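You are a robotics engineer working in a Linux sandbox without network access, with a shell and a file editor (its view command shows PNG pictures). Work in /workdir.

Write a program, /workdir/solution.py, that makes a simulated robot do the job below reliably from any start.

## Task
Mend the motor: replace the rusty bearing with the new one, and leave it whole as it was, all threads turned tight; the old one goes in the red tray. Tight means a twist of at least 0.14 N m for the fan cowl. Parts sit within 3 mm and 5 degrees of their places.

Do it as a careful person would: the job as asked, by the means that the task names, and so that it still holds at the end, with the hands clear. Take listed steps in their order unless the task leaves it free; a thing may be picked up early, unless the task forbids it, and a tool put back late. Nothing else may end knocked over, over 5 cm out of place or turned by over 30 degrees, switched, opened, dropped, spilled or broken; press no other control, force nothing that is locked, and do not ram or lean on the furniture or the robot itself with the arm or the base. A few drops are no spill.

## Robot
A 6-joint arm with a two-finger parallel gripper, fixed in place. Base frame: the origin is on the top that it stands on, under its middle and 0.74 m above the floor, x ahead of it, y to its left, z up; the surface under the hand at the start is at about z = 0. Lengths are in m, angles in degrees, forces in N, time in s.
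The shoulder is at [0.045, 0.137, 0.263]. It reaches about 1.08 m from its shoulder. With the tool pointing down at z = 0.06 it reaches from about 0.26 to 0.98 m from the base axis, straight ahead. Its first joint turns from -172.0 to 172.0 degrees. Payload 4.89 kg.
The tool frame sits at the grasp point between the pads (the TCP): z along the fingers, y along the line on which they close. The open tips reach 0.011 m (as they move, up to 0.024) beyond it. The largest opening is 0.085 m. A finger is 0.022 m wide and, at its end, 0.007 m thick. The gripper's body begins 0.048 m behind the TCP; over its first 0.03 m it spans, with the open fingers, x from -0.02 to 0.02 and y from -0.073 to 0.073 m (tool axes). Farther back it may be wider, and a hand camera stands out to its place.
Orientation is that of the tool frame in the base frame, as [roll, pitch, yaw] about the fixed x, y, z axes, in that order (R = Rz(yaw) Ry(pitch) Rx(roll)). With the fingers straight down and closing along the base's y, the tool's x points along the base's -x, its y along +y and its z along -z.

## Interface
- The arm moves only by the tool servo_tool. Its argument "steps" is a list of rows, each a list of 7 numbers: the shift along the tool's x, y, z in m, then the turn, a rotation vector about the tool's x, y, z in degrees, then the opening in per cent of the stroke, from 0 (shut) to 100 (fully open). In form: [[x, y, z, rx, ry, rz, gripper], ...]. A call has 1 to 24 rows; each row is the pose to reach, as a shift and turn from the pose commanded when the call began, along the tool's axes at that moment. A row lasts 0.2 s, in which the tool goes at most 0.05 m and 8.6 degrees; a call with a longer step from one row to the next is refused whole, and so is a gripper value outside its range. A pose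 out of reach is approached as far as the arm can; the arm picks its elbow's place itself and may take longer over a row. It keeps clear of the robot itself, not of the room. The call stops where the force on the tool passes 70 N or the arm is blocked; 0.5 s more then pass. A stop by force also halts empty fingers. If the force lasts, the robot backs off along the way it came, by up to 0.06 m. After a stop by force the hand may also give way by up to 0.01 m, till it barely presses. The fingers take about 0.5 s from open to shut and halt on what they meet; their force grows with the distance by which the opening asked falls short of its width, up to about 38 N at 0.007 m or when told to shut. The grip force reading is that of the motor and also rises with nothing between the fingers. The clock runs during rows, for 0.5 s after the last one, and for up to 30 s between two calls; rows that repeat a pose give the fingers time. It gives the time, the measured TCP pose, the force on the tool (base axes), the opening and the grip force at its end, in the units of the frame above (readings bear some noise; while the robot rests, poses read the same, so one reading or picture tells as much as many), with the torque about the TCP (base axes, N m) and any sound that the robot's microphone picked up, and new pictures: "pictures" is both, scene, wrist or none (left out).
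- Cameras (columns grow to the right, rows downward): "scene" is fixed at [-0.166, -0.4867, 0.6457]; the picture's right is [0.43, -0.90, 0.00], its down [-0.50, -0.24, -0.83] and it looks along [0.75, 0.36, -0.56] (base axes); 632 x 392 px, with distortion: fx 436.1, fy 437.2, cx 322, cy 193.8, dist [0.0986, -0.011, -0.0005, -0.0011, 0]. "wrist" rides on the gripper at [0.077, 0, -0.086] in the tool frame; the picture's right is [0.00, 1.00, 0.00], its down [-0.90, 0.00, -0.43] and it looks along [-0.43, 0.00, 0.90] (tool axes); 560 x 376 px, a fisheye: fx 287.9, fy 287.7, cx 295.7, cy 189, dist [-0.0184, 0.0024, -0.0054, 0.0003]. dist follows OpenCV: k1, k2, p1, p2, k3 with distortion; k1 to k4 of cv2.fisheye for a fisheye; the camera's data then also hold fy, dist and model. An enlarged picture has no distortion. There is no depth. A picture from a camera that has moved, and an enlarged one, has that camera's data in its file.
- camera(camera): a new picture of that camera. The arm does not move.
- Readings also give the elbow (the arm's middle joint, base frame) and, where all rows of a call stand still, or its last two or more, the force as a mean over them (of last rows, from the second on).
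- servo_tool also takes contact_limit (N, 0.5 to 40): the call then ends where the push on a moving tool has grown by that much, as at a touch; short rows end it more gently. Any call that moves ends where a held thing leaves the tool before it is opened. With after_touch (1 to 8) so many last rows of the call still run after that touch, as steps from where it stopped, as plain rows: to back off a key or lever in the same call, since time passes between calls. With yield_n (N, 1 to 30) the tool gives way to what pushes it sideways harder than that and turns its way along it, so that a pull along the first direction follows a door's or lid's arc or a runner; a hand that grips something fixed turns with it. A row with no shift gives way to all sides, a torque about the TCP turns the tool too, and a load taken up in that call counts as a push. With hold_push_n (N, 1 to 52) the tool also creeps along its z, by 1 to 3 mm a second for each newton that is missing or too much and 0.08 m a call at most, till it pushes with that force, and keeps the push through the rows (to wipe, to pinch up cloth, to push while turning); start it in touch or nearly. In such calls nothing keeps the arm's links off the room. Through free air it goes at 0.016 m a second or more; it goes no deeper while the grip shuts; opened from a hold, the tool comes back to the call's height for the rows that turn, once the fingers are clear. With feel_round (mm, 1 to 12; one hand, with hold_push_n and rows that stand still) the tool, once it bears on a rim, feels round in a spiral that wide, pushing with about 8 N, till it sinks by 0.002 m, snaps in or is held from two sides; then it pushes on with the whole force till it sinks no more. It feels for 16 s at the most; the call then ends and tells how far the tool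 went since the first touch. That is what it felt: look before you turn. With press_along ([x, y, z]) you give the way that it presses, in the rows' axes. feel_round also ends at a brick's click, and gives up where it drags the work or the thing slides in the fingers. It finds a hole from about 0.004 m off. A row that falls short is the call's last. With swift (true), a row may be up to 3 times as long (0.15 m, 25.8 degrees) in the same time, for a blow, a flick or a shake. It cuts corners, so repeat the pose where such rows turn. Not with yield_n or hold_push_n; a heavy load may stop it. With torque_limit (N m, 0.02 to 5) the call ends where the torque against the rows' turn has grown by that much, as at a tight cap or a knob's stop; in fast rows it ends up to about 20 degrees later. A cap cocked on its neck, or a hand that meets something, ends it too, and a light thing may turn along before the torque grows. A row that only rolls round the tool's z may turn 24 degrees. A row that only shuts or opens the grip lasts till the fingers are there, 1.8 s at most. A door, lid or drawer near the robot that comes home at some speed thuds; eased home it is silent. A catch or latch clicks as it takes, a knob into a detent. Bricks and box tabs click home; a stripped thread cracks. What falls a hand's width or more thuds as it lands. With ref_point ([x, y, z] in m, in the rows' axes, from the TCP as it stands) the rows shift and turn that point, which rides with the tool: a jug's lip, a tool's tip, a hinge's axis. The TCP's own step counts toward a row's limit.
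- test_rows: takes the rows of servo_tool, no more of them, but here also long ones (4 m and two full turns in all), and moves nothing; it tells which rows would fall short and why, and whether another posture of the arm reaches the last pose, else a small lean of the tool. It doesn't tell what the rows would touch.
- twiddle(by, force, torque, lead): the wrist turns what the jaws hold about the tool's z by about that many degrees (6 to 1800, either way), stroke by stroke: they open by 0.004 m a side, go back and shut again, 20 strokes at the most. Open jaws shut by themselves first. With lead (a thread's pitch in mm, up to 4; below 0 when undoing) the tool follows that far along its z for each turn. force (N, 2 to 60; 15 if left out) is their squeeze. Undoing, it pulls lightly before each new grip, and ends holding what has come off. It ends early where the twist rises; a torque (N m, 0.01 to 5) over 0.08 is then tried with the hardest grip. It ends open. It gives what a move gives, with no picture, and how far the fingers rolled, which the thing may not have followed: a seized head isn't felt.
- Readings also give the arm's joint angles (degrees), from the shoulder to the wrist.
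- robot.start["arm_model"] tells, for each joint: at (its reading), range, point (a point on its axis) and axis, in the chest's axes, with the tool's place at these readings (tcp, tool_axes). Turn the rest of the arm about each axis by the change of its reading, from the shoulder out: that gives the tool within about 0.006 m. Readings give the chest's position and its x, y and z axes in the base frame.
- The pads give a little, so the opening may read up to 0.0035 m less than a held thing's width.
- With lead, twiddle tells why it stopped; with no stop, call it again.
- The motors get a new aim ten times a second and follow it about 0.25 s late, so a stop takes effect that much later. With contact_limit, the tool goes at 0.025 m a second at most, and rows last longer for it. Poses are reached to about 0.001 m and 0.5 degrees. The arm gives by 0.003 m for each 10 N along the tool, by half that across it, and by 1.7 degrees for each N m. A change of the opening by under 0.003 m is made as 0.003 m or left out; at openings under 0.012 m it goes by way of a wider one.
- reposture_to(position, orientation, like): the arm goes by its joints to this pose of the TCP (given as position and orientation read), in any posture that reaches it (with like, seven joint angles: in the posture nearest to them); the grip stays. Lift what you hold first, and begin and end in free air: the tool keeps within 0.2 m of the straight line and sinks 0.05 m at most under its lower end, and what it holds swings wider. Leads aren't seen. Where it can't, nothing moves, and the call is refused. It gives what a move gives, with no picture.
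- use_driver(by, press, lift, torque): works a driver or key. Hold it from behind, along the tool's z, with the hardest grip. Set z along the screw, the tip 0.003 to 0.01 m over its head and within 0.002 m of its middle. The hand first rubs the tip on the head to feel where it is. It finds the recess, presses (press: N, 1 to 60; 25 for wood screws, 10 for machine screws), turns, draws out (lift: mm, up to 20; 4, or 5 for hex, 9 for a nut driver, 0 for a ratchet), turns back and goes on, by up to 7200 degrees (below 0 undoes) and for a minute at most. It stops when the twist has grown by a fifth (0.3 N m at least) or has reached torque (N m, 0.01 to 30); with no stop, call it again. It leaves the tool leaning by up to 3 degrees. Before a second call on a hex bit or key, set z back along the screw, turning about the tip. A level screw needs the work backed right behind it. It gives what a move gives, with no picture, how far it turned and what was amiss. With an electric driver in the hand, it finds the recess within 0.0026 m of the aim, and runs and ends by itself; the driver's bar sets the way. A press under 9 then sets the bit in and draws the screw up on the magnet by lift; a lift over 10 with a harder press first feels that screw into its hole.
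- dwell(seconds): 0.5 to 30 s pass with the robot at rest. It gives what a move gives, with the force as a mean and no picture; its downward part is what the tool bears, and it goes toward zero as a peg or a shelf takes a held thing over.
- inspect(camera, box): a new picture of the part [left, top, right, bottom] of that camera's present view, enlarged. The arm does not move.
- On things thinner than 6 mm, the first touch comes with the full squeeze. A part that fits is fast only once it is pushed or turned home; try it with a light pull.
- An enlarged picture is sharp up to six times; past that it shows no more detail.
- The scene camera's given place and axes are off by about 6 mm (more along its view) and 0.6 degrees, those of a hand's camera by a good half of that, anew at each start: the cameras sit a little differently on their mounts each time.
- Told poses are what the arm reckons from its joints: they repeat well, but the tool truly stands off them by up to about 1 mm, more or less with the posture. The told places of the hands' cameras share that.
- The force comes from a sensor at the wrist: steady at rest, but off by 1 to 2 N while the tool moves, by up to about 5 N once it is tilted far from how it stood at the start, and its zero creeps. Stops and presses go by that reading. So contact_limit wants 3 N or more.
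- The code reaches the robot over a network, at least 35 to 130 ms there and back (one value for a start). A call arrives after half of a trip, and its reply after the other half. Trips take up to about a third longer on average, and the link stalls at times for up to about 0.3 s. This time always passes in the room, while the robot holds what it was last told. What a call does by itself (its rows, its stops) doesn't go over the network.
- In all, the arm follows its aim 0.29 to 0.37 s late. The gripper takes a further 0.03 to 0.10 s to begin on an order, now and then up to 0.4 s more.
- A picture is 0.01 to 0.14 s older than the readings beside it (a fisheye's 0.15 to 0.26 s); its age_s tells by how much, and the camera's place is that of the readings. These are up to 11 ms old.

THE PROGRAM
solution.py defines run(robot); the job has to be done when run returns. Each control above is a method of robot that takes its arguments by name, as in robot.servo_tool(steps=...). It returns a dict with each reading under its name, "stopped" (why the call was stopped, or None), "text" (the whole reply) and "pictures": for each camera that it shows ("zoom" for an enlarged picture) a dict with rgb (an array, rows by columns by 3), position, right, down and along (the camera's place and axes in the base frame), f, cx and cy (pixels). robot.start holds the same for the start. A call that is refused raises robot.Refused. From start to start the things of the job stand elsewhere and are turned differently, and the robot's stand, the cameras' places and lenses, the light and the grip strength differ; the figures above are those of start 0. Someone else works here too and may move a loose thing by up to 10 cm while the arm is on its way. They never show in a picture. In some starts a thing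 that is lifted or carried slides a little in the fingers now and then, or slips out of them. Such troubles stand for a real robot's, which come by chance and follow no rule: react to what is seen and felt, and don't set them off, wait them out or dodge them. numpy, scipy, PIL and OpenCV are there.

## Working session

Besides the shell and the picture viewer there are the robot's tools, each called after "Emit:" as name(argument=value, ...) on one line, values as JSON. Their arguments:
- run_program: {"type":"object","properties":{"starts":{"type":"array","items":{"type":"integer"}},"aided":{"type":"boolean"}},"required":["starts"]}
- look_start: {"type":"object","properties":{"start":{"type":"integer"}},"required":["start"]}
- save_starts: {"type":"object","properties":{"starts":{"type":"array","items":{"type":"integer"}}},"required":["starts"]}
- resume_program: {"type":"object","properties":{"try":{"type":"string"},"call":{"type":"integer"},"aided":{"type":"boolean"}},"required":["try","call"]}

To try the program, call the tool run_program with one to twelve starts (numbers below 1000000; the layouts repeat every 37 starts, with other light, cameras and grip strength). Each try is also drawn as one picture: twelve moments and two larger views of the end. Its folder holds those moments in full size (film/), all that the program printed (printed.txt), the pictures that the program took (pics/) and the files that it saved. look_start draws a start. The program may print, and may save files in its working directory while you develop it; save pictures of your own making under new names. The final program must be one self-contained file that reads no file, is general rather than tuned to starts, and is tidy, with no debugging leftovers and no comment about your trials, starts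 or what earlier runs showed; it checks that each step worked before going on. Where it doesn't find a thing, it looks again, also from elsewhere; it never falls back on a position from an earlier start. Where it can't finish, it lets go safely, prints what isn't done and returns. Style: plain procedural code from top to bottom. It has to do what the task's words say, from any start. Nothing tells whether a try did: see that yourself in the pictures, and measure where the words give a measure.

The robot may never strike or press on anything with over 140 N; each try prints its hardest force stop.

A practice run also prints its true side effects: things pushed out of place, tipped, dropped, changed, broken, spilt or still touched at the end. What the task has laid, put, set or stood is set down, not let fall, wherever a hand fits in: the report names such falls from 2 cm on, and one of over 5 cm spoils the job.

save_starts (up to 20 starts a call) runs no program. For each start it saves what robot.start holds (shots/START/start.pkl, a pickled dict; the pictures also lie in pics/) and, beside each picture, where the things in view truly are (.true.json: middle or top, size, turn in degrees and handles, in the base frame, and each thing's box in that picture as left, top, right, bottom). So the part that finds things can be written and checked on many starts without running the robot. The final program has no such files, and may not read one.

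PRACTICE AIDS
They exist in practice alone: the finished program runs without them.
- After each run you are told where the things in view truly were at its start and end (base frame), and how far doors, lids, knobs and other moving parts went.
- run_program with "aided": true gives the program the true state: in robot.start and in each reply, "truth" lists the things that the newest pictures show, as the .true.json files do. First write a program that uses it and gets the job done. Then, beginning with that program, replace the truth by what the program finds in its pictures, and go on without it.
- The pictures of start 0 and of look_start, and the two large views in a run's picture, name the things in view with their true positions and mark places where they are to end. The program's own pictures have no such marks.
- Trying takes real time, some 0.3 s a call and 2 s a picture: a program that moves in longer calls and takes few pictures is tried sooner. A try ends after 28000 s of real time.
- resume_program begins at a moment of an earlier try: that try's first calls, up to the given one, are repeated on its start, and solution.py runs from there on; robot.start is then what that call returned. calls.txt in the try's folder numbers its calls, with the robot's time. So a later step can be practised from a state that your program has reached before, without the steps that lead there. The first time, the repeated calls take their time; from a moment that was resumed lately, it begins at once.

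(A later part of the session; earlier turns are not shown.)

```bash
cd /workdir; ls runs/015_start10 | grep -v pkl; cat runs/015_start10/printed.txt; for d in runs/015_*; do echo $d; grep -E "press_home|screw_on" $d/log.txt | awk '{print}' | grep -E "snap|rose|twist" | cut -c1-250; done
```

```text
calls.txt
film
film.png
log.txt
pics
printed.txt
solution.py
rusty bearing: it slipped out of the fingers
The motor is mended and the rusty bearing lies in the red tray.
runs/015_start0
199 refit>press_home t=440.6 p=[0.5507, -0.1644, 0.143] o=[179.8, 0.2, -82.5] F=[-6.9, 6.4, 32.3] Mz=0.01 w=0.0209 j6=-131.0 heard: snap
238 refit>press_home t=505.2 p=[0.5508, -0.1641, 0.1604] o=[180.0, 0.0, -82.7] F=[-5.5, 7.2, 38.4] Mz=-0.03 w=0.0148 j6=-130.8 heard: snap
266 refit>screw_on t=617.5 p=[0.5501, -0.1653, 0.1291] o=[179.2, 0.7, 143.8] F=[0.0, 0.1, 0.0] Mz=0.01 w=0.0698 j6=2.2 fingers rolled: 713.0 | strokes: 6 | stopped: the twist at the wrist rose to the torque asked for
runs/015_start10
228 refit>press_home t=514.6 p=[0.6007, -0.1645, 0.143] o=[-180.0, -0.1, -84.3] F=[-7.3, 4.5, 35.1] Mz=0.0 w=0.0204 j6=-126.3 heard: snap
269 refit>press_home t=586.9 p=[0.6009, -0.1641, 0.1602] o=[-180.0, 0.0, -84.4] F=[-9.4, 5.0, 38.1] Mz=-0.03 w=0.0152 j6=-126.2 heard: snap
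297 refit>screw_on t=706.4 p=[0.6006, -0.1641, 0.1268] o=[179.8, 0.4, 141.9] F=[-0.9, 0.2, -0.3] Mz=-0.01 w=0.0696 j6=7.4 fingers rolled: 717.0 | strokes: 6 | stopped: the twist at the wrist rose to the torque asked for
runs/015_start11
200 refit>press_home t=445.6 p=[0.5502, -0.284, 0.1427] o=[-179.9, 0.0, 95.7] F=[-3.7, 4.1, 28.2] Mz=0.01 w=0.0201 j6=40.6 heard: snap
240 refit>press_home t=515.3 p=[0.5498, -0.2848, 0.1597] o=[-179.9, 0.0, 95.7] F=[-5.1, 3.8, 37.4] Mz=-0.02 w=0.0147 j6=40.5 heard: snap
269 refit>screw_on t=624.0 p=[0.5501, -0.2851, 0.1286] o=[-179.7, -0.5, 143.2] F=[0.5, -0.3, 0.9] Mz=0.0 w=0.0696 j6=-6.8 fingers rolled: 722.0 | strokes: 7 | stopped: the twist at the wrist rose to the torque asked for
runs/015_start15
202 refit>press_home t=429.8 p=[0.551, -0.2854, 0.1434] o=[-179.7, 0.0, 96.2] F=[-6.5, 6.6, 31.6] Mz=0.02 w=0.0201 j6=40.1 heard: snap
242 refit>press_home t=500.7 p=[0.5502, -0.2853, 0.1605] o=[-179.8, 0.0, 96.2] F=[-7.5, 7.0, 37.3] Mz=0.05 w=0.0143 j6=40.0 heard: snap
270 refit>screw_on t=607.6 p=[0.5498, -0.2851, 0.1287] o=[179.9, 0.4, 132.9] F=[0.0, 0.0, -0.7] Mz=0.03 w=0.0698 j6=3.2 fingers rolled: 740.0 | strokes: 7 | stopped: the twist at the wrist rose to the torque asked for
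runs/015_start16
195 refit>press_home t=441.9 p=[0.5495, -0.2846, 0.1429] o=[-180.0, -0.1, 96.9] F=[-4.1, 4.3, 18.3] Mz=0.0 w=0.0196 j6=39.2 heard: snap
232 refit>press_home t=506.3 p=[0.55, -0.2847, 0.1601] o=[180.0, -0.1, 96.8] F=[-5.3, 5.2, 28.5] Mz=-0.05 w=0.0145 j6=39.3 heard: snap
261 refit>screw_on t=635.4 p=[0.5491, -0.2846, 0.1278] o=[179.5, -0.1, 142.4] F=[0.3, -0.3, 0.4] Mz=-0.03 w=0.0695 j6=-6.5 fingers rolled: 733.0 | strokes: 7 | stopped: the twist at the wrist rose to the torque asked for
runs/015_start17
196 refit>press_home t=423.4 p=[0.55, -0.1653, 0.1429] o=[179.9, 0.0, -83.8] F=[-6.2, 3.8, 23.9] Mz=0.03 w=0.02 j6=-129.8 heard: snap
234 refit>press_home t=487.6 p=[0.5499, -0.1644, 0.1601] o=[179.7, -0.2, -84.0] F=[-8.0, 5.2, 33.3] Mz=0.01 w=0.0149 j6=-129.5 heard: snap
262 refit>screw_on t=599.7 p=[0.5501, -0.1653, 0.13] o=[179.9, -0.5, 144.5] F=[-0.2, 0.1, 0.0] Mz=0.03 w=0.0697 j6=1.8 fingers rolled: 715.0 | strokes: 6 | stopped: the twist at the wrist rose to the torque asked for
runs/015_start18
196 refit>press_home t=432.2 p=[0.3437, -0.4342, 0.1427] o=[179.8, 0.1, -128.2] F=[-1.0, 5.6, 18.4] Mz=-0.01 w=0.02 j6=-123.6 heard: snap
249 refit>press_home t=525.9 p=[0.3436, -0.4337, 0.1601] o=[179.9, 0.0, -128.2] F=[-2.1, 6.8, 23.6] Mz=-0.01 w=0.0148 j6=-123.6 heard: snap
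277 refit>screw_on t=638.3 p=[0.3433, -0.4346, 0.1268] o=[-180.0, 0.6, 88.6] F=[-0.6, 0.2, -0.1] Mz=0.02 w=0.0696 j6=19.6 fingers rolled: 721.0 | strokes: 6 | stopped: the twist at the wrist rose to the torque asked for
runs/015_start19
211 refit>press_home t=458.5 p=[0.6, -0.065, 0.1425] o=[179.7, 0.1, -82.8] F=[-9.6, 4.7, 35.8] Mz=0.0 w=0.0207 j6=-118.3 heard: snap
250 refit>press_home t=525.5 p=[0.6002, -0.0648, 0.1601] o=[179.8, 0.1, -82.8] F=[-9.1, 4.5, 37.8] Mz=0.01 w=0.0152 j6=-118.3 heard: snap
278 refit>screw_on t=631.1 p=[0.5995, -0.0652, 0.1278] o=[179.6, -0.3, 129.1] F=[-0.2, 1.2, 0.0] Mz=0.01 w=0.0695 j6=29.5 fingers rolled: 718.0 | strokes: 6 | stopped: the twist at the wrist rose to the torque asked for
runs/015_start2
200 refit>press_home t=440.3 p=[0.5505, -0.1148, 0.1428] o=[180.0, 0.0, -84.1] F=[-5.5, 2.5, 23.5] Mz=0.02 w=0.0195 j6=-124.5 heard: snap
261 refit>screw_on t=597.8 p=[0.5497, -0.1149, 0.1281] o=[179.7, 0.0, 140.2] F=[0.0, -0.5, -0.3] Mz=0.01 w=0.0696 j6=11.0 fingers rolled: 711.0 | strokes: 6 | stopped: the twist at the wrist rose to the torque asked for
runs/015_start3
196 refit>press_home t=435.4 p=[0.4511, -0.2153, 0.1431] o=[-179.9, -0.1, -83.2] F=[-2.5, 2.9, 23.0] Mz=0.01 w=0.0195 j6=-143.1 heard: snap
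232 refit>press_home t=496.9 p=[0.4508, -0.215, 0.1605] o=[179.9, 0.1, -83.2] F=[-3.4, 5.0, 26.0] Mz=-0.01 w=0.0148 j6=-143.1 heard: snap
260 refit>screw_on t=595.3 p=[0.4506, -0.2153, 0.1282] o=[-179.8, -0.3, 144.9] F=[-0.4, -0.5, 0.3] Mz=0.0 w=0.0694 j6=-11.1 fingers rolled: 723.0 | strokes: 6 | stopped: the twist at the wrist rose to the torque asked for
runs/015_start4
207 refit>press_home t=443.9 p=[0.2662, -0.6015, 0.1428] o=[-179.7, 0.1, 7.7] F=[-3.2, 8.6, 35.3] Mz=0.02 w=0.0204 j6=89.0 heard: snap
268 refit>screw_on t=603.6 p=[0.2662, -0.6006, 0.1296] o=[-179.6, -0.1, 48.8] F=[0.1, -0.5, 0.4] Mz=0.0 w=0.0695 j6=48.1 fingers rolled: 704.0 | strokes: 6 | stopped: the twist at the wrist rose to the torque asked for
runs/015_start5
196 refit>press_home t=469.4 p=[0.5003, -0.2144, 0.1431] o=[179.9, 0.2, -82.9] F=[-4.3, 5.1, 19.4] Mz=0.02 w=0.0192 j6=-138.9 heard: snap
232 refit>press_home t=529.9 p=[0.5004, -0.2148, 0.1601] o=[180.0, 0.0, -83.0] F=[-5.3, 5.8, 29.1] Mz=-0.01 w=0.0144 j6=-138.9 heard: snap
260 refit>screw_on t=632.2 p=[0.5003, -0.2153, 0.1343] o=[-179.5, 1.2, 146.8] F=[0.4, 0.1, -0.3] Mz=0.02 w=0.0696 j6=-8.6 fingers rolled: 721.0 | strokes: 6 | stopped: the twist at the wrist rose to the torque asked for
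```

```bash
cd /workdir; cat runs/015_start10/log.txt | cut -c1-260 | sed -n 150,330p
```

```text
102 take>pull_off t=275.4 p=[0.6005, -0.1638, 0.1302] o=[-180.0, 0.0, -84.2] F=[0.3, -0.4, -5.9] Mz=0.0 w=0.0296 j6=-126.4 
103 take>pull_off t=277.0 p=[0.6006, -0.1638, 0.1302] o=[179.9, 0.0, -84.2] F=[0.7, -0.6, -15.5] Mz=0.01 w=0.0296 j6=-126.4 
104 take>pull_off t=278.6 p=[0.6004, -0.1637, 0.1308] o=[179.9, 0.0, -84.2] F=[2.1, -1.2, -22.1] Mz=0.0 w=0.0296 j6=-126.4 
105 take>pull_off t=280.2 p=[0.6003, -0.1639, 0.133] o=[179.9, 0.0, -84.2] F=[3.1, -1.9, -23.6] Mz=0.01 w=0.0296 j6=-126.4 
      true rusty bearing [0.6, -0.165, 0.113] tilt 0
106 take>pull_off t=281.8 p=[0.6002, -0.1638, 0.1358] o=[179.9, 0.0, -84.2] F=[2.7, -1.9, -23.6] Mz=0.0 w=0.0296 j6=-126.4 
      true rusty bearing [0.6, -0.165, 0.116] tilt 0
107 take>pull_off t=283.4 p=[0.6003, -0.1637, 0.1388] o=[179.9, 0.0, -84.2] F=[2.4, -1.6, -23.9] Mz=0.0 w=0.0296 j6=-126.4 
      true rusty bearing [0.6, -0.165, 0.119] tilt 0
108 take>pull_off t=285.1 p=[0.6003, -0.1638, 0.1506] o=[179.9, 0.0, -84.2] F=[-0.7, 0.2, -0.6] Mz=-0.01 w=0.0296 j6=-126.4 
      true rusty bearing [0.6, -0.165, 0.131] tilt 0
109 take>rise t=287.2 p=[0.6, -0.1636, 0.1754] o=[179.9, 0.0, -84.2] F=[-0.3, 0.2, -0.7] Mz=-0.01 w=0.0296 j6=-126.4 
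      true rusty bearing [0.6, -0.165, 0.156] tilt 0
110 take>rise t=288.9 p=[0.6001, -0.1635, 0.2102] o=[179.9, 0.0, -84.2] F=[-0.5, 0.0, -0.8] Mz=-0.02 w=0.0296 j6=-126.4 
      true rusty bearing [0.6, -0.165, 0.19] tilt 0
111 viewpoints>go_over>rise t=290.3 p=[0.6001, -0.1636, 0.2301] o=[179.9, 0.0, -84.2] F=[-1.0, -0.1, -0.9] Mz=0.0 w=0.0296 j6=-126.4 
      true rusty bearing [0.6, -0.165, 0.211] tilt 0
112 find_tray>viewpoints>go_over t=292.7 p=[0.3703, -0.189, 0.2294] o=[179.9, 0.0, -84.2] F=[0.0, 0.4, -0.6] Mz=-0.01 w=0.0296 j6=-148.8 
      true rusty bearing [0.369, -0.19, 0.21] tilt 0
113 scrap>find_tray>wrist_picture camera
114 scrap>reachable test_rows every row is in reach
115 scrap>set_down>go_over t=294.4 p=[0.3604, -0.1874, 0.2292] o=[-180.0, 0.0, -84.2] F=[0.2, 0.2, -0.7] Mz=0.0 w=0.0296 j6=-150.0 
      true rusty bearing [0.36, -0.188, 0.209] tilt 0
116 scrap>set_down>go_over t=297.6 p=[0.3603, -0.1869, 0.1653] o=[179.9, 0.0, -84.2] F=[0.0, -0.2, 0.2] Mz=0.0 w=0.0 j6=-150.0 heard: thud | stopped in row 7: the held thing left the tool; the commanded pose is now the measured one
      true rusty bearing [0.356, -0.189, 0.009] tilt 3
PRINT rusty bearing: it slipped out of the fingers
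117 relax t=299.0 p=[0.3603, -0.1869, 0.1651] o=[-180.0, 0.0, -84.2] F=[-0.2, -0.5, 0.2] Mz=0.0 w=0.0 j6=-150.0 
      true rusty bearing [0.353, -0.193, 0.009] tilt 0
118 relax>open_to t=300.6 p=[0.3603, -0.1869, 0.1651] o=[-180.0, 0.0, -84.2] F=[-0.2, -0.3, 0.2] Mz=0.0 w=0.0148 j6=-150.0 
119 relax>rise t=302.8 p=[0.36, -0.1869, 0.21] o=[-180.0, 0.0, -84.2] F=[-0.5, 0.3, -0.3] Mz=-0.02 w=0.0148 j6=-150.0 
120 take>open_to t=304.7 p=[0.36, -0.1869, 0.2099] o=[-180.0, 0.0, -84.2] F=[-0.5, 0.3, -0.4] Mz=-0.02 w=0.0852 j6=-150.0 
121 take>look_on_motor>go_over t=307.3 p=[0.6003, -0.1638, 0.2098] o=[179.9, 0.0, -84.2] F=[-0.5, -0.2, -0.2] Mz=-0.01 w=0.0852 j6=-126.4 
122 take>look_on_motor>go_over t=309.3 p=[0.6004, -0.164, 0.19] o=[179.9, 0.0, -84.2] F=[-0.6, 0.0, 0.0] Mz=0.0 w=0.0852 j6=-126.4 
123 look_on_motor>look_at>close_up inspect
      face rusty bearing [ 0.6007 -0.168   0.1223] share 0.45 tilt None NONE
124 viewpoints>go_over>rise t=311.2 p=[0.6, -0.1638, 0.2298] o=[179.9, 0.0, -84.2] F=[-0.2, -0.3, -1.1] Mz=-0.01 w=0.0852 j6=-126.4 
125 search_bench>viewpoints>go_over t=313.6 p=[0.3653, -0.1904, 0.2301] o=[-180.0, 0.0, -84.2] F=[0.0, -0.1, 0.0] Mz=0.0 w=0.0852 j6=-149.6 
126 search_bench>look_around>wrist_picture camera
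127 look_around>look_at>close_up inspect
      face rusty bearing [ 0.3533 -0.192   0.013 ] share 0.89 tilt 0.6 OK
128 take>go_over t=315.7 p=[0.3535, -0.1921, 0.2298] o=[180.0, 0.0, -85.4] F=[-0.1, 0.2, -0.2] Mz=-0.01 w=0.0852 j6=-150.3 
129 take>go_over t=323.2 p=[0.3533, -0.192, 0.0727] o=[180.0, 0.0, -85.4] F=[-0.3, 0.1, 0.1] Mz=0.01 w=0.0852 j6=-150.3 
130 take>look_at>close_up inspect
      face rusty bearing [ 0.354  -0.1929  0.0123] share 0.92 tilt 0.6 OK
131 take>grasp>open_to t=325.0 p=[0.3533, -0.192, 0.0727] o=[180.0, 0.0, -85.4] F=[-0.6, -0.1, 0.1] Mz=0.01 w=0.0552 j6=-150.3 
132 take>grasp>go_over t=326.4 p=[0.3538, -0.1934, 0.0726] o=[180.0, 0.0, -85.4] F=[-0.5, 0.0, -0.4] Mz=0.0 w=0.0552 j6=-150.3 
133 take>grasp>go_over t=327.8 p=[0.354, -0.1934, 0.0709] o=[180.0, 0.0, -85.4] F=[-0.5, 0.3, 0.0] Mz=0.0 w=0.0552 j6=-150.3 
134 take>grasp>lower t=331.4 p=[0.3544, -0.1931, 0.0261] o=[180.0, 0.0, -85.4] F=[-0.2, 0.1, 0.1] Mz=0.01 w=0.0552 j6=-150.3 
135 grasp>look_at>close_up inspect
      face rusty bearing [ 0.3539 -0.1934  0.0128] share 0.82 tilt 0.3 OK
136 take>grasp>open_to t=333.6 p=[0.3545, -0.1932, 0.0276] o=[180.0, 0.1, -85.4] F=[-0.6, 0.4, 3.7] Mz=-0.02 w=0.0296 j6=-150.3 
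      true red tray [0.358, -0.191, 0.015] tilt 0
137 take>rise t=336.9 p=[0.3539, -0.1928, 0.2104] o=[180.0, 0.0, -85.4] F=[-0.4, 0.4, -0.6] Mz=-0.01 w=0.0296 j6=-150.3 
      true rusty bearing [0.353, -0.194, 0.191] tilt 0
138 viewpoints>go_over>rise t=338.3 p=[0.354, -0.1927, 0.2301] o=[180.0, 0.0, -85.4] F=[-0.6, 0.1, -0.5] Mz=-0.01 w=0.0296 j6=-150.3 
      true rusty bearing [0.353, -0.193, 0.211] tilt 0
139 find_tray>viewpoints>go_over t=339.7 p=[0.3658, -0.1906, 0.2299] o=[180.0, 0.0, -84.2] F=[-0.8, 0.5, -0.6] Mz=0.0 w=0.0296 j6=-149.6 
      true rusty bearing [0.365, -0.191, 0.211] tilt 0
140 scrap>find_tray>wrist_picture camera
141 scrap>reachable test_rows every row is in reach
142 scrap>set_down>go_over t=341.4 p=[0.358, -0.1884, 0.2303] o=[180.0, 0.0, -84.2] F=[-0.1, -0.5, -0.6] Mz=0.01 w=0.0296 j6=-150.4 
      true rusty bearing [0.357, -0.189, 0.211] tilt 0
143 scrap>set_down>go_over t=349.5 p=[0.3584, -0.1884, 0.0571] o=[180.0, 0.0, -84.2] F=[-0.4, 0.3, -0.3] Mz=0.01 w=0.0296 j6=-150.4 
      true rusty bearing [0.358, -0.189, 0.038] tilt 0
144 scrap>set_down>lower t=353.6 p=[0.3584, -0.1887, 0.0274] o=[180.0, 0.0, -84.2] F=[-0.4, -0.2, 0.7] Mz=0.0 w=0.0296 j6=-150.5 stopped in row 17: the force on the tool changed by as much as was asked; the commanded pose now lies on the row's line, as far al
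      true rusty bearing [0.358, -0.189, 0.008] tilt 0
145 scrap>set_down>open_to t=355.2 p=[0.3584, -0.1887, 0.0274] o=[180.0, 0.0, -84.2] F=[-0.4, 0.0, 0.1] Mz=0.01 w=0.0448 j6=-150.5 
146 scrap>set_down>rise t=357.0 p=[0.3584, -0.1885, 0.0727] o=[180.0, 0.0, -84.2] F=[-0.5, 0.1, -0.2] Mz=-0.01 w=0.0448 j6=-150.5 
147 viewpoints>go_over>rise t=359.8 p=[0.3581, -0.188, 0.2301] o=[180.0, 0.0, -84.2] F=[-0.3, 0.2, -1.1] Mz=-0.01 w=0.0448 j6=-150.5 
148 find_tray>viewpoints>go_over t=361.2 p=[0.3644, -0.1921, 0.2298] o=[180.0, 0.0, -84.2] F=[-0.6, 0.1, -0.3] Mz=-0.01 w=0.0448 j6=-150.0 
149 in_tray>find_tray>wrist_picture camera
150 in_tray>look_at>close_up inspect
      face rusty bearing [ 0.3579 -0.1878  0.013 ] share 0.86 tilt 0.9 OK
151 take>open_to t=363.2 p=[0.3644, -0.1921, 0.2298] o=[180.0, 0.0, -84.2] F=[-0.5, 0.2, -0.1] Mz=0.0 w=0.0848 j6=-150.0 
152 search_bench>viewpoints>go_over t=366.6 p=[0.7725, -0.1165, 0.2305] o=[179.9, 0.0, -84.2] F=[-1.1, 0.0, -0.3] Mz=-0.01 w=0.0848 j6=-115.8 
153 search_bench>look_around>wrist_picture camera
154 look_around>look_at>close_up inspect
      face new bearing [ 0.7724 -0.1164  0.0129] share 0.99 tilt 0.6 OK
155 take>go_over t=368.7 p=[0.7725, -0.1165, 0.2305] o=[179.9, 0.0, -84.2] F=[-1.0, 0.2, -0.2] Mz=0.0 w=0.0848 j6=-115.8 
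156 take>go_over t=376.2 p=[0.7725, -0.1165, 0.0737] o=[179.9, 0.0, -84.2] F=[-0.6, 0.2, 0.3] Mz=0.0 w=0.0848 j6=-115.8 
157 take>look_at>close_up inspect
      face new bearing [ 0.7731 -0.1174  0.0129] share 0.99 tilt 0.4 OK
158 take>grasp>open_to t=378.2 p=[0.7725, -0.1166, 0.0738] o=[179.9, 0.0, -84.2] F=[-0.4, 0.2, 0.2] Mz=0.0 w=0.0548 j6=-115.8 
159 take>grasp>go_over t=379.6 p=[0.7735, -0.117, 0.0733] o=[179.9, 0.0, -84.2] F=[-0.4, 0.1, 0.1] Mz=0.0 w=0.0548 j6=-115.8 
160 take>grasp>go_over t=381.0 p=[0.7736, -0.1171, 0.0714] o=[179.9, 0.0, -84.2] F=[-0.5, 0.1, 0.2] Mz=0.0 w=0.0548 j6=-115.8 
161 take>grasp>lower t=384.4 p=[0.7733, -0.117, 0.0288] o=[179.9, 0.0, -84.2] F=[-0.4, 0.2, 0.2] Mz=0.01 w=0.0548 j6=-115.8 
162 grasp>look_at>close_up inspect
      face new bearing [ 0.7732 -0.1179  0.0135] share 0.94 tilt 0.2 OK
163 take>grasp>open_to t=386.2 p=[0.7735, -0.1171, 0.0289] o=[180.0, 0.0, -84.2] F=[-0.5, 0.1, 0.1] Mz=0.0 w=0.0296 j6=-115.8 
164 take>rise t=389.4 p=[0.7729, -0.1171, 0.2106] o=[180.0, 0.0, -84.2] F=[-0.7, 0.5, -0.9] Mz=-0.02 w=0.0296 j6=-115.9 
      true new bearing [0.773, -0.119, 0.19] tilt 0
165 refit>put_on_shaft>go_over t=391.6 p=[0.6003, -0.1637, 0.2099] o=[180.0, 0.0, -84.2] F=[-0.5, 0.1, -0.5] Mz=-0.01 w=0.0296 j6=-126.4 
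      true new bearing [0.6, -0.165, 0.19] tilt 0
166 refit>put_on_shaft>go_over t=393.9 p=[0.5997, -0.1634, 0.183] o=[180.0, 0.0, -84.2] F=[-0.3, 0.1, -0.1] Mz=0.0 w=0.0296 j6=-126.4 
      true new bearing [0.599, -0.165, 0.163] tilt 0
167 look_in_hand>look_at>close_up inspect
      face new bearing [ 0.6003 -0.1637  0.1671] share 0.94 tilt 0.8 OK
168 refit>put_on_shaft t=395.7 p=[0.5997, -0.1634, 0.183] o=[180.0, 0.0, -84.2] F=[-0.5, 0.0, 0.0] Mz=0.0 w=0.0296 j6=-126.4 
169 refit>put_on_shaft>lower t=399.5 p=[0.6, -0.1634, 0.1442] o=[-179.8, -0.1, -84.2] F=[0.0, -0.6, -1.9] Mz=0.0 w=0.0296 j6=-126.4 stopped in row 16: the force on the tool changed by as much as was asked; the commanded pose now lies on the row's line, as far 
      true new bearing [0.6, -0.165, 0.124] tilt 0
170 refit>put_on_shaft t=406.8 p=[0.5999, -0.1639, 0.1409] o=[-178.5, 0.8, -84.1] F=[-0.4, 0.7, 0.8] Mz=0.01 w=0.0296 j6=-127.2 the tool went since the first touch: [-0.0003, -0.0004, -0.0027] | stopped in row 3: it sank and bears again, or is held from two si
      true new bearing [0.6, -0.165, 0.12] tilt 2
171 refit>press_home>open_to t=408.4 p=[0.5998, -0.1639, 0.1409] o=[-178.5, 0.8, -84.1] F=[-0.8, 0.2, 0.3] Mz=0.0 w=0.0448 j6=-127.2 
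172 press_home>go_over>rise t=410.0 p=[0.5997, -0.1638, 0.174] o=[-178.5, 0.8, -84.1] F=[-0.6, 0.1, -0.9] Mz=0.0 w=0.0448 j6=-127.2 
173 refit>press_home>go_over t=411.4 p=[0.6005, -0.1639, 0.1737] o=[180.0, 0.0, -84.1] F=[-0.6, -0.2, -0.4] Mz=0.0 w=0.0448 j6=-126.5 
174 refit>press_home>open_to t=413.2 p=[0.6005, -0.164, 0.1736] o=[180.0, 0.0, -84.1] F=[-0.6, 0.0, -0.4] Mz=0.0 w=0.0136 j6=-126.5 
175 refit>press_home>lower t=415.9 p=[0.6, -0.1634, 0.1492] o=[180.0, 0.0, -84.1] F=[-0.5, 0.2, 0.0] Mz=0.0 w=0.0136 j6=-126.5 stopped in row 10: the force on the tool changed by as much as was asked; the commanded pose now lies on the row's line, as far al
      true new bearing [0.6, -0.165, 0.12] tilt 0
176 refit>press_home t=417.5 p=[0.6001, -0.1634, 0.1492] o=[-179.9, 0.0, -84.1] F=[-1.4, 0.6, 4.5] Mz=0.0 w=0.0136 j6=-126.5 
177 refit>press_home t=419.1 p=[0.6001, -0.1634, 0.1492] o=[-179.9, 0.0, -84.1] F=[-2.3, 1.2, 7.4] Mz=0.01 w=0.0136 j6=-126.5 
178 refit>press_home t=420.8 p=[0.6002, -0.1634, 0.1491] o=[-179.9, 0.0, -84.1] F=[-3.4, 1.9, 12.2] Mz=0.01 w=0.0136 j6=-126.5 
179 refit>press_home t=422.4 p=[0.6006, -0.1635, 0.1482] o=[-179.9, 0.0, -84.1] F=[-3.7, 2.2, 15.7] Mz=0.0 w=0.014 j6=-126.5 
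180 refit>press_home t=424.0 p=[0.6007, -0.1638, 0.1466] o=[180.0, 0.0, -84.1] F=[-4.7, 2.6, 16.5] Mz=0.0 w=0.014 j6=-126.5 
      true new bearing [0.6, -0.165, 0.118] tilt 0
181 refit>press_home t=425.6 p=[0.6006, -0.1637, 0.1445] o=[180.0, 0.0, -84.1] F=[-4.2, 2.2, 16.8] Mz=0.01 w=0.014 j6=-126.5 
      true new bearing [0.6, -0.165, 0.116] tilt 0
182 refit>press_home t=427.2 p=[0.6007, -0.1637, 0.1423] o=[180.0, 0.0, -84.1] F=[-4.5, 2.3, 16.4] Mz=0.01 w=0.014 j6=-126.5 
      true new bearing [0.6, -0.165, 0.114] tilt 0
183 refit>press_home t=428.8 p=[0.6006, -0.1637, 0.1407] o=[180.0, 0.0, -84.1] F=[-4.9, 2.3, 17.1] Mz=0.0 w=0.014 j6=-126.5 
      true new bearing [0.6, -0.165, 0.112] tilt 0
184 refit>press_home t=430.4 p=[0.6005, -0.1635, 0.1392] o=[180.0, 0.0, -84.1] F=[-5.6, 2.3, 20.2] Mz=-0.02 w=0.014 j6=-126.5 
      true new bearing [0.6, -0.165, 0.11] tilt 0
185 refit>press_home t=432.0 p=[0.6006, -0.1635, 0.1392] o=[179.9, 0.0, -84.1] F=[-6.8, 3.1, 25.4] Mz=0.02 w=0.0144 j6=-126.5 
186 refit>press_home t=433.6 p=[0.6007, -0.1635, 0.1392] o=[179.9, 0.0, -84.1] F=[-8.0, 3.9, 30.3] Mz=0.0 w=0.0144 j6=-126.5 
187 refit>press_home t=435.3 p=[0.6007, -0.1635, 0.1391] o=[179.9, 0.0, -84.1] F=[-9.1, 4.5, 35.1] Mz=-0.01 w=0.0148 j6=-126.4 
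188 refit>press_home t=436.9 p=[0.6007, -0.1635, 0.1391] o=[179.9, 0.1, -84.1] F=[-8.8, 7.5, 37.7] Mz=-0.01 w=0.0148 j6=-126.5 
189 refit>press_home t=438.5 p=[0.6008, -0.1635, 0.1391] o=[179.8, 0.1, -84.1] F=[-9.5, 8.3, 42.6] Mz=-0.02 w=0.0148 j6=-126.5 
190 refit>press_home>rise t=440.8 p=[0.6004, -0.1638, 0.1425] o=[-179.9, 0.0, -84.1] F=[-0.6, 0.2, -0.1] Mz=-0.01 w=0.0136 j6=-126.5 
191 refit>press_home>rise t=442.6 p=[0.6006, -0.1638, 0.1904] o=[-179.9, 0.0, -84.1] F=[-0.3, -0.5, -0.4] Mz=-0.01 w=0.0136 j6=-126.5 
192 refit>open_to t=444.4 p=[0.6006, -0.1638, 0.1903] o=[-179.9, 0.0, -84.1] F=[-0.2, -0.3, -0.4] Mz=-0.01 w=0.0852 j6=-126.5 
193 refit>look_on_motor>go_over t=445.8 p=[0.6006, -0.1638, 0.1903] o=[-179.9, 0.0, -84.1] F=[-0.1, -0.1, -0.1] Mz=-0.02 w=0.0852 j6=-126.5 
194 look_on_motor>look_at>close_up inspect
      face new bearing [ 0.6007 -0.1642  0.1156] share 0.69 tilt 0.7 OK
195 take>open_to t=447.4 p=[0.6006, -0.1638, 0.1903] o=[-179.9, 0.0, -84.1] F=[-0.1, -0.1, -0.3] Mz=-0.02 w=0.0852 j6=-126.5 
196 viewpoints>go_over>rise t=449.0 p=[0.6004, -0.1635, 0.2302] o=[-179.9, 0.0, -84.1] F=[-0.7, 0.4, -0.7] Mz=-0.01 w=0.0852 j6=-126.5 
197 search_bench>viewpoints>go_over t=451.4 p=[0.5999, -0.3847, 0.2304] o=[-179.9, 0.0, -84.1] F=[-0.3, 0.4, -0.2] Mz=0.0 w=0.0852 j6=-143.1 
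198 search_bench>look_around>wrist_picture camera
199 look_around>look_at>close_up inspect
      face end shield [ 0.5999 -0.3825  0.0194] share 1.0 tilt 1.1 OK
200 take>go_over t=453.4 p=[0.5997, -0.3824, 0.2306] o=[-179.9, 0.0, -84.1] F=[-0.6, 0.4, -0.1] Mz=-0.01 w=0.0852 j6=-143.0 
201 take>go_over t=460.7 p=[0.5997, -0.3827, 0.0798] o=[-179.9, 0.0, -84.1] F=[-0.9, 0.4, 0.1] Mz=0.01 w=0.0852 j6=-143.0 
202 take>look_at>close_up inspect
      face end shield [ 0.6003 -0.3838  0.0217] share 0.98 tilt 1.3 OK
203 take>grasp>open_to t=462.6 p=[0.5997, -0.3827, 0.0798] o=[-179.9, 0.0, -84.1] F=[-0.9, 0.3, 0.2] Mz=0.01 w=0.0752 j6=-143.0 
204 take>grasp>go_over t=464.0 p=[0.6004, -0.3838, 0.0795] o=[-179.9, 0.0, -84.1] F=[-0.3, 0.1, 0.0] Mz=0.01 w=0.0752 j6=-143.0 
205 take>grasp>go_over t=465.4 p=[0.6005, -0.384, 0.0777] o=[-179.9, 0.0, -84.1] F=[-0.2, 0.1, 0.0] Mz=0.02 w=0.0752 j6=-143.0 
206 take>grasp>lower t=469.4 p=[0.6001, -0.3839, 0.0233] o=[-179.9, 0.0, -84.1] F=[-0.5, 0.4, 0.2] Mz=0.01 w=0.0752 j6=-143.0 
207 grasp>look_at>close_up inspect
      face end shield [ 0.6007 -0.3842  0.0226] share 0.99 tilt 0.9 OK
208 take>grasp>open_to t=471.2 p=[0.6001, -0.3839, 0.023] o=[-179.9, 0.0, -84.1] F=[-0.4, 0.1, 0.4] Mz=0.0 w=0.0496 j6=-143.0 
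209 take>rise t=474.4 p=[0.6001, -0.3838, 0.2107] o=[-179.9, 0.0, -84.1] F=[-0.8, 0.3, -1.1] Mz=0.0 w=0.0496 j6=-143.0 
      true rear end shield [0.599, -0.385, 0.199] tilt 0
210 refit>put_on_shaft>go_over t=476.8 p=[0.6004, -0.1639, 0.2101] o=[-179.9, 0.0, -84.1] F=[-0.5, -0.2, -0.7] Mz=0.0 w=0.0496 j6=-126.6 
      true rear end shield [0.6, -0.165, 0.199] tilt 0
211 refit>put_on_shaft>go_over t=479.2 p=[0.5998, -0.1638, 0.1819] o=[-179.9, 0.0, -84.1] F=[-1.0, 0.3, -0.5] Mz=0.01 w=0.0496 j6=-126.6 
      true rear end shield [0.599, -0.165, 0.17] tilt 0
212 look_in_hand>look_at>close_up inspect
      face end shield [ 0.6002 -0.1648  0.1823] share 0.83 tilt 0.6 OK
213 refit>put_on_shaft t=480.8 p=[0.6002, -0.1628, 0.1817] o=[-179.9, 0.0, -84.1] F=[-1.1, 0.3, -0.2] Mz=0.02 w=0.0496 j6=-126.5 
214 refit>put_on_shaft>lower t=485.8 p=[0.6004, -0.1636, 0.1233] o=[-179.9, 0.0, -84.1] F=[-0.1, 0.1, -1.1] Mz=0.0 w=0.0496 j6=-126.5 stopped in row 22: the force on the tool changed by as much as was asked; the commanded pose now lies on the row's line, as fa
      true rear end shield [0.6, -0.165, 0.112] tilt 0
215 refit>put_on_shaft t=492.1 p=[0.6008, -0.1634, 0.1202] o=[179.9, -0.5, -84.8] F=[-0.5, 0.1, 0.6] Mz=0.01 w=0.0496 j6=-125.5 the tool went since the first touch: [0.0005, 0.0004, 0.0] | stopped in row 3: it sank and bears again, or is held from two sides; t
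      true rear end shield [0.6, -0.165, 0.109] tilt 0
216 refit>press_home>open_to t=493.7 p=[0.6008, -0.1634, 0.1201] o=[179.9, -0.5, -84.8] F=[-0.2, 0.0, -0.2] Mz=0.0 w=0.0648 j6=-125.5 
217 press_home>go_over>rise t=495.5 p=[0.6008, -0.1632, 0.174] o=[179.9, -0.5, -84.8] F=[-0.6, 0.3, 0.0] Mz=-0.01 w=0.0648 j6=-125.5 
218 refit>press_home>go_over t=496.9 p=[0.6003, -0.1646, 0.1739] o=[-179.8, -0.1, -84.3] F=[-1.0, 0.8, -0.1] Mz=-0.01 w=0.0648 j6=-126.4 
219 refit>press_home>open_to t=498.5 p=[0.6003, -0.1646, 0.1739] o=[-179.8, -0.1, -84.3] F=[-1.0, 0.6, 0.0] Mz=-0.02 w=0.0192 j6=-126.4 
220 refit>press_home>lower t=501.7 p=[0.6006, -0.1644, 0.1446] o=[-179.9, -0.1, -84.3] F=[-0.2, 0.3, 1.9] Mz=0.01 w=0.0192 j6=-126.4 stopped in row 13: the force on the tool changed by as much as was asked; the commanded pose now lies on the row's line, as far
221 refit>press_home t=503.3 p=[0.6007, -0.1645, 0.1445] o=[-179.9, -0.1, -84.3] F=[-1.4, 0.8, 5.6] Mz=0.01 w=0.0192 j6=-126.3 
222 refit>press_home t=504.9 p=[0.6007, -0.1645, 0.1444] o=[-179.9, 0.0, -84.3] F=[-2.8, 1.6, 10.6] Mz=0.01 w=0.0192 j6=-126.4 
223 refit>press_home t=506.5 p=[0.6008, -0.1645, 0.1443] o=[-179.9, 0.0, -84.3] F=[-3.9, 2.1, 15.2] Mz=0.01 w=0.0196 j6=-126.3 
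224 refit>press_home t=508.1 p=[0.6009, -0.1645, 0.1443] o=[-180.0, 0.0, -84.3] F=[-4.9, 3.2, 20.5] Mz=-0.01 w=0.0196 j6=-126.3 
225 refit>press_home t=509.8 p=[0.6011, -0.1645, 0.1442] o=[-180.0, 0.0, -84.3] F=[-6.3, 3.7, 25.3] Mz=0.0 w=0.02 j6=-126.3 
226 refit>press_home t=511.4 p=[0.6011, -0.1645, 0.1441] o=[-180.0, 0.0, -84.3] F=[-7.0, 3.9, 28.0] Mz=0.0 w=0.0204 j6=-126.3 
227 refit>press_home t=513.0 p=[0.6011, -0.1647, 0.144] o=[179.9, 0.0, -84.3] F=[-7.7, 4.4, 32.4] Mz=0.0 w=0.0204 j6=-126.3 
228 refit>press_home t=514.6 p=[0.6007, -0.1645, 0.143] o=[-180.0, -0.1, -84.3] F=[-7.3, 4.5, 35.1] Mz=0.0 w=0.0204 j6=-126.3 heard: snap
229 refit>press_home>rise t=516.6 p=[0.6004, -0.1646, 0.1455] o=[-179.8, -0.1, -84.3] F=[-0.7, 0.4, -0.2] Mz=-0.01 w=0.0192 j6=-126.4 
230 refit>press_home>rise t=518.4 p=[0.6003, -0.1642, 0.19] o=[-179.8, -0.1, -84.3] F=[-0.8, 0.2, -0.4] Mz=-0.01 w=0.0192 j6=-126.4 
231 refit>open_to t=520.2 p=[0.6003, -0.1642, 0.1898] o=[-179.8, -0.1, -84.3] F=[-0.7, 0.4, -0.4] Mz=-0.01 w=0.0852 j6=-126.4 
232 refit>look_on_motor>go_over t=521.6 p=[0.6003, -0.1642, 0.1898] o=[-179.8, -0.1, -84.3] F=[-0.5, 0.5, -0.5] Mz=-0.01 w=0.0852 j6=-126.4 
233 look_on_motor>look_at>close_up inspect
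```

```bash
cd /workdir; cat runs/015_start2/log.txt | cut -c1-230 | sed -n '/^22[0-9] /,$p' | head -90
```

```text
220 take>rise t=474.1 p=[0.7537, -0.2153, 0.2105] o=[-179.8, 0.0, -84.1] F=[-0.3, -0.3, -0.1] Mz=0.0 w=0.0456 j6=-123.8 
      true motor fan [0.754, -0.216, 0.194] tilt 0
221 refit>put_on_shaft>go_over t=476.4 p=[0.55, -0.1147, 0.2096] o=[-179.8, 0.0, -84.1] F=[0.1, -0.6, -0.1] Mz=0.01 w=0.0456 j6=-124.6 
      true motor fan [0.55, -0.115, 0.193] tilt 0
222 refit>put_on_shaft>go_over t=478.7 p=[0.5503, -0.1149, 0.1818] o=[-179.8, 0.0, -84.1] F=[0.0, 0.0, -0.1] Mz=0.02 w=0.0456 j6=-124.6 
      true motor fan [0.55, -0.115, 0.165] tilt 0
223 look_in_hand>look_at>close_up inspect
      face fan [ 0.55   -0.1146  0.1715] share 0.8 tilt 0.6 OK
224 refit>put_on_shaft t=480.2 p=[0.5509, -0.1154, 0.1819] o=[-179.8, 0.0, -84.1] F=[0.0, 0.2, 0.0] Mz=0.01 w=0.0456 j6=-124.6 
225 refit>put_on_shaft>lower t=482.7 p=[0.5505, -0.1151, 0.1602] o=[-179.8, 0.0, -84.1] F=[-0.2, -0.4, 0.5] Mz=0.01 w=0.0456 j6=-124.6 stopped in row 10: the force on the tool changed by as much as was asked; the commanded pose no
      true motor fan [0.551, -0.116, 0.143] tilt 0
226 refit>put_on_shaft t=486.2 p=[0.5497, -0.1144, 0.146] o=[-179.8, -0.1, -84.0] F=[0.3, 0.1, 1.3] Mz=0.03 w=0.0456 j6=-124.6 the tool went since the first touch: [-0.0006, 0.0005, -0.0141] | heard: snap | stopped in row 3: it sa
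      true motor fan [0.55, -0.115, 0.129] tilt 0
227 refit>press_home>open_to t=487.7 p=[0.5497, -0.1144, 0.146] o=[-179.8, -0.1, -84.0] F=[-0.2, 0.1, 0.2] Mz=0.01 w=0.0616 j6=-124.6 
228 press_home>go_over>rise t=489.2 p=[0.5497, -0.1147, 0.1741] o=[-179.7, -0.1, -84.0] F=[-0.2, -0.2, -0.9] Mz=0.0 w=0.0616 j6=-124.6 
229 refit>press_home>go_over t=490.6 p=[0.5503, -0.1148, 0.174] o=[-179.7, -0.1, -84.0] F=[-0.5, 0.1, -0.8] Mz=0.0 w=0.0616 j6=-124.6 
230 refit>press_home>open_to t=492.3 p=[0.5503, -0.1147, 0.1741] o=[-179.8, 0.0, -84.0] F=[-0.7, -0.3, -0.4] Mz=0.0 w=0.0144 j6=-124.7 
231 refit>press_home>lower t=494.2 p=[0.5501, -0.1147, 0.1605] o=[-179.9, 0.0, -84.0] F=[0.1, -0.2, 0.8] Mz=0.02 w=0.0144 j6=-124.6 stopped in row 7: the force on the tool changed by as much as was asked; the commanded pose now li
232 refit>press_home>rise t=495.6 p=[0.5502, -0.1148, 0.1634] o=[-179.8, 0.0, -84.0] F=[0.0, 0.1, -0.3] Mz=0.01 w=0.0144 j6=-124.6 
233 refit>press_home>rise t=497.1 p=[0.55, -0.1145, 0.1897] o=[-179.8, 0.0, -84.0] F=[0.1, -0.2, -0.5] Mz=0.0 w=0.0144 j6=-124.6 
234 refit>open_to t=498.9 p=[0.55, -0.1145, 0.1896] o=[-179.8, 0.0, -84.0] F=[0.2, 0.1, -0.7] Mz=0.0 w=0.0848 j6=-124.6 
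235 look_on_motor>go_over>rise t=500.2 p=[0.55, -0.1144, 0.1959] o=[-179.8, 0.0, -84.0] F=[-0.2, 0.0, -0.7] Mz=0.0 w=0.0848 j6=-124.6 
236 refit>look_on_motor>go_over t=501.5 p=[0.55, -0.1143, 0.1958] o=[-179.8, 0.0, -84.0] F=[-0.1, -0.1, -0.5] Mz=0.0 w=0.0848 j6=-124.6 
237 look_on_motor>look_at>close_up inspect
      face fan [ 0.5501 -0.1148  0.1362] share 0.8 tilt 0.7 OK
238 take>open_to t=503.0 p=[0.55, -0.1143, 0.1958] o=[-179.8, 0.0, -84.0] F=[-0.2, 0.1, -0.6] Mz=0.0 w=0.0848 j6=-124.6 
239 viewpoints>go_over>rise t=504.6 p=[0.5497, -0.1144, 0.23] o=[-179.8, 0.0, -84.0] F=[-0.1, 0.1, -0.4] Mz=-0.01 w=0.0848 j6=-124.6 
240 search_bench>viewpoints>go_over t=506.9 p=[0.4376, -0.3154, 0.2294] o=[-180.0, -0.1, -85.3] F=[-0.2, 0.3, 0.3] Mz=0.0 w=0.0848 j6=-150.4 
241 search_bench>look_around>wrist_picture camera
242 look_around>look_at>close_up inspect
      face fan cowl [ 0.4386 -0.3148  0.0546] share 0.94 tilt 0.6 OK
243 take>go_over t=508.7 p=[0.439, -0.3153, 0.2297] o=[-180.0, -0.1, -85.3] F=[-0.1, 0.4, -0.1] Mz=0.0 w=0.0848 j6=-150.2 
244 take>go_over t=514.4 p=[0.4389, -0.315, 0.1138] o=[-180.0, -0.1, -85.3] F=[-0.4, 0.0, 0.4] Mz=0.01 w=0.0848 j6=-150.2 
245 take>look_at>close_up inspect
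      face fan cowl [ 0.438  -0.3148  0.0554] share 0.93 tilt 0.6 OK
246 take>grasp>open_to t=515.8 p=[0.4389, -0.315, 0.1138] o=[-180.0, -0.1, -85.3] F=[-0.2, -0.3, 0.2] Mz=0.02 w=0.0816 j6=-150.2 
247 take>grasp>go_over t=517.2 p=[0.4389, -0.315, 0.1138] o=[-180.0, -0.1, -85.3] F=[-0.4, -0.1, 0.3] Mz=0.02 w=0.0816 j6=-150.2 
248 take>grasp>go_over t=518.5 p=[0.4375, -0.315, 0.1145] o=[-179.7, 0.1, -85.6] F=[0.2, -0.1, 0.3] Mz=0.01 w=0.0816 j6=-150.2 
249 take>grasp>go_over t=519.8 p=[0.4377, -0.315, 0.1124] o=[-179.7, 0.1, -85.6] F=[-0.3, 0.2, 0.1] Mz=0.01 w=0.0816 j6=-150.2 
250 take>grasp>lower t=524.8 p=[0.4381, -0.315, 0.0392] o=[-179.8, 0.1, -85.6] F=[-0.2, 0.0, 0.2] Mz=0.02 w=0.0816 j6=-150.1 
251 grasp>look_at>close_up inspect
      face fan cowl [ 0.4374 -0.3148  0.056 ] share 0.93 tilt 0.5 OK
252 take>grasp>open_to t=526.6 p=[0.4381, -0.315, 0.0395] o=[-179.8, 0.1, -85.6] F=[-0.4, 0.2, 1.0] Mz=0.02 w=0.056 j6=-150.1 
253 take>rise t=529.5 p=[0.4377, -0.3147, 0.2104] o=[-179.8, 0.1, -85.6] F=[-0.2, -0.3, -0.8] Mz=0.0 w=0.056 j6=-150.1 
      true fan cowl [0.438, -0.315, 0.199] tilt 0
254 put_on_shaft>go_over>rise t=530.9 p=[0.4377, -0.3147, 0.2104] o=[-179.8, 0.1, -85.6] F=[-0.4, -0.3, -0.9] Mz=0.0 w=0.056 j6=-150.1 
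255 refit>put_on_shaft>go_over t=533.2 p=[0.5499, -0.115, 0.2105] o=[-179.8, 0.0, -84.1] F=[-0.3, -0.5, -0.8] Mz=0.01 w=0.056 j6=-124.6 
      true fan cowl [0.55, -0.115, 0.199] tilt 0
256 refit>put_on_shaft>go_over t=534.8 p=[0.5498, -0.1152, 0.1987] o=[-179.8, 0.0, -84.1] F=[0.1, -0.1, 0.1] Mz=0.01 w=0.056 j6=-124.6 
      true fan cowl [0.55, -0.115, 0.187] tilt 0
257 look_in_hand>look_at>close_up inspect
      face fan cowl [ 0.5496 -0.1144  0.2145] share 0.91 tilt 0.6 OK
258 refit>put_on_shaft t=536.3 p=[0.5498, -0.1165, 0.1985] o=[-179.8, 0.0, -84.1] F=[0.1, -0.3, -0.1] Mz=0.02 w=0.056 j6=-124.8 
      true fan cowl [0.55, -0.117, 0.187] tilt 0
259 refit>put_on_shaft>lower t=540.9 p=[0.5498, -0.116, 0.1464] o=[-179.8, 0.1, -84.1] F=[-0.2, 0.8, 0.2] Mz=0.02 w=0.056 j6=-124.7 stopped in row 20: the force on the tool changed by as much as was asked; the commanded pose now l
      true fan cowl [0.55, -0.116, 0.135] tilt 0
260 refit>put_on_shaft t=544.7 p=[0.5499, -0.1145, 0.1308] o=[-179.7, 0.3, -84.1] F=[0.5, -0.3, 1.3] Mz=0.02 w=0.056 j6=-124.7 the tool went since the first touch: [-0.0002, 0.0009, -0.0149] | stopped in row 3: it sank and bears a
      true fan cowl [0.55, -0.115, 0.119] tilt 0
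261 refit>screw_on t=597.8 p=[0.5497, -0.1149, 0.1281] o=[179.7, 0.0, 140.2] F=[0.0, -0.5, -0.3] Mz=0.01 w=0.0696 j6=11.0 fingers rolled: 711.0 | strokes: 6 | stopped: the twist at the wrist rose to the torque asked for
      true fan cowl [0.55, -0.115, 0.116] tilt 0
262 refit>screw_on>open_to t=599.3 p=[0.5497, -0.115, 0.1283] o=[179.8, 0.0, 140.1] F=[0.3, -0.8, -0.1] Mz=0.0 w=0.056 j6=11.1 
263 refit>screw_on t=600.7 p=[0.5497, -0.115, 0.1283] o=[179.8, 0.0, 140.0] F=[0.2, -0.6, -0.4] Mz=0.23 w=0.056 j6=11.2 
264 refit>screw_on>open_to t=602.4 p=[0.5497, -0.1149, 0.1283] o=[179.8, 0.0, 139.5] F=[0.1, -0.6, -0.4] Mz=0.01 w=0.0851 j6=11.7 
265 refit>open_to t=603.7 p=[0.5497, -0.1149, 0.1283] o=[179.8, 0.0, 139.5] F=[0.0, -0.6, -0.5] Mz=0.0 w=0.0851 j6=11.7 
266 look_on_motor>go_over>rise t=605.9 p=[0.5498, -0.1149, 0.2101] o=[179.8, 0.0, 139.5] F=[0.1, -0.2, -0.6] Mz=-0.01 w=0.0851 j6=11.7 
267 refit>look_on_motor>go_over t=610.6 p=[0.5504, -0.1151, 0.2098] o=[179.9, 0.0, -84.3] F=[0.2, -0.2, -0.5] Mz=0.0 w=0.0851 j6=-124.3 
268 refit>look_on_motor>go_over t=612.0 p=[0.5506, -0.1152, 0.2044] o=[179.9, 0.0, -84.3] F=[0.1, -0.1, -0.2] Mz=0.01 w=0.0851 j6=-124.3 
269 look_on_motor>look_at>close_up inspect
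      face fan cowl [ 0.5503 -0.1145  0.144 ] share 0.85 tilt 1.4 OK
270 viewpoints>go_over>rise t=613.7 p=[0.5502, -0.1149, 0.2299] o=[179.9, 0.0, -84.3] F=[0.6, 0.0, -0.5] Mz=0.0 w=0.0851 j6=-124.3 
271 find_tray>viewpoints>go_over t=615.8 p=[0.3753, -0.1742, 0.2298] o=[179.9, 0.0, -84.3] F=[0.5, -0.3, -0.3] Mz=0.0 w=0.0851 j6=-146.4 
272 in_tray>find_tray>wrist_picture camera
273 in_tray>look_at>close_up inspect
      face rusty bearing [ 0.3091 -0.1404  0.0123] share 0.87 tilt 1.1 OK
274 go_over t=618.3 p=[0.5504, -0.1142, 0.3103] o=[179.9, 0.1, -84.3] F=[0.1, -0.3, -0.7] Mz=-0.01 w=0.0851 j6=-124.2 
PRINT The motor is mended and the rusty bearing lies in the red tray.
motor [ 0.55018342 -0.11475063] err [-0.00341127  0.00023928 -0.00070427]
```

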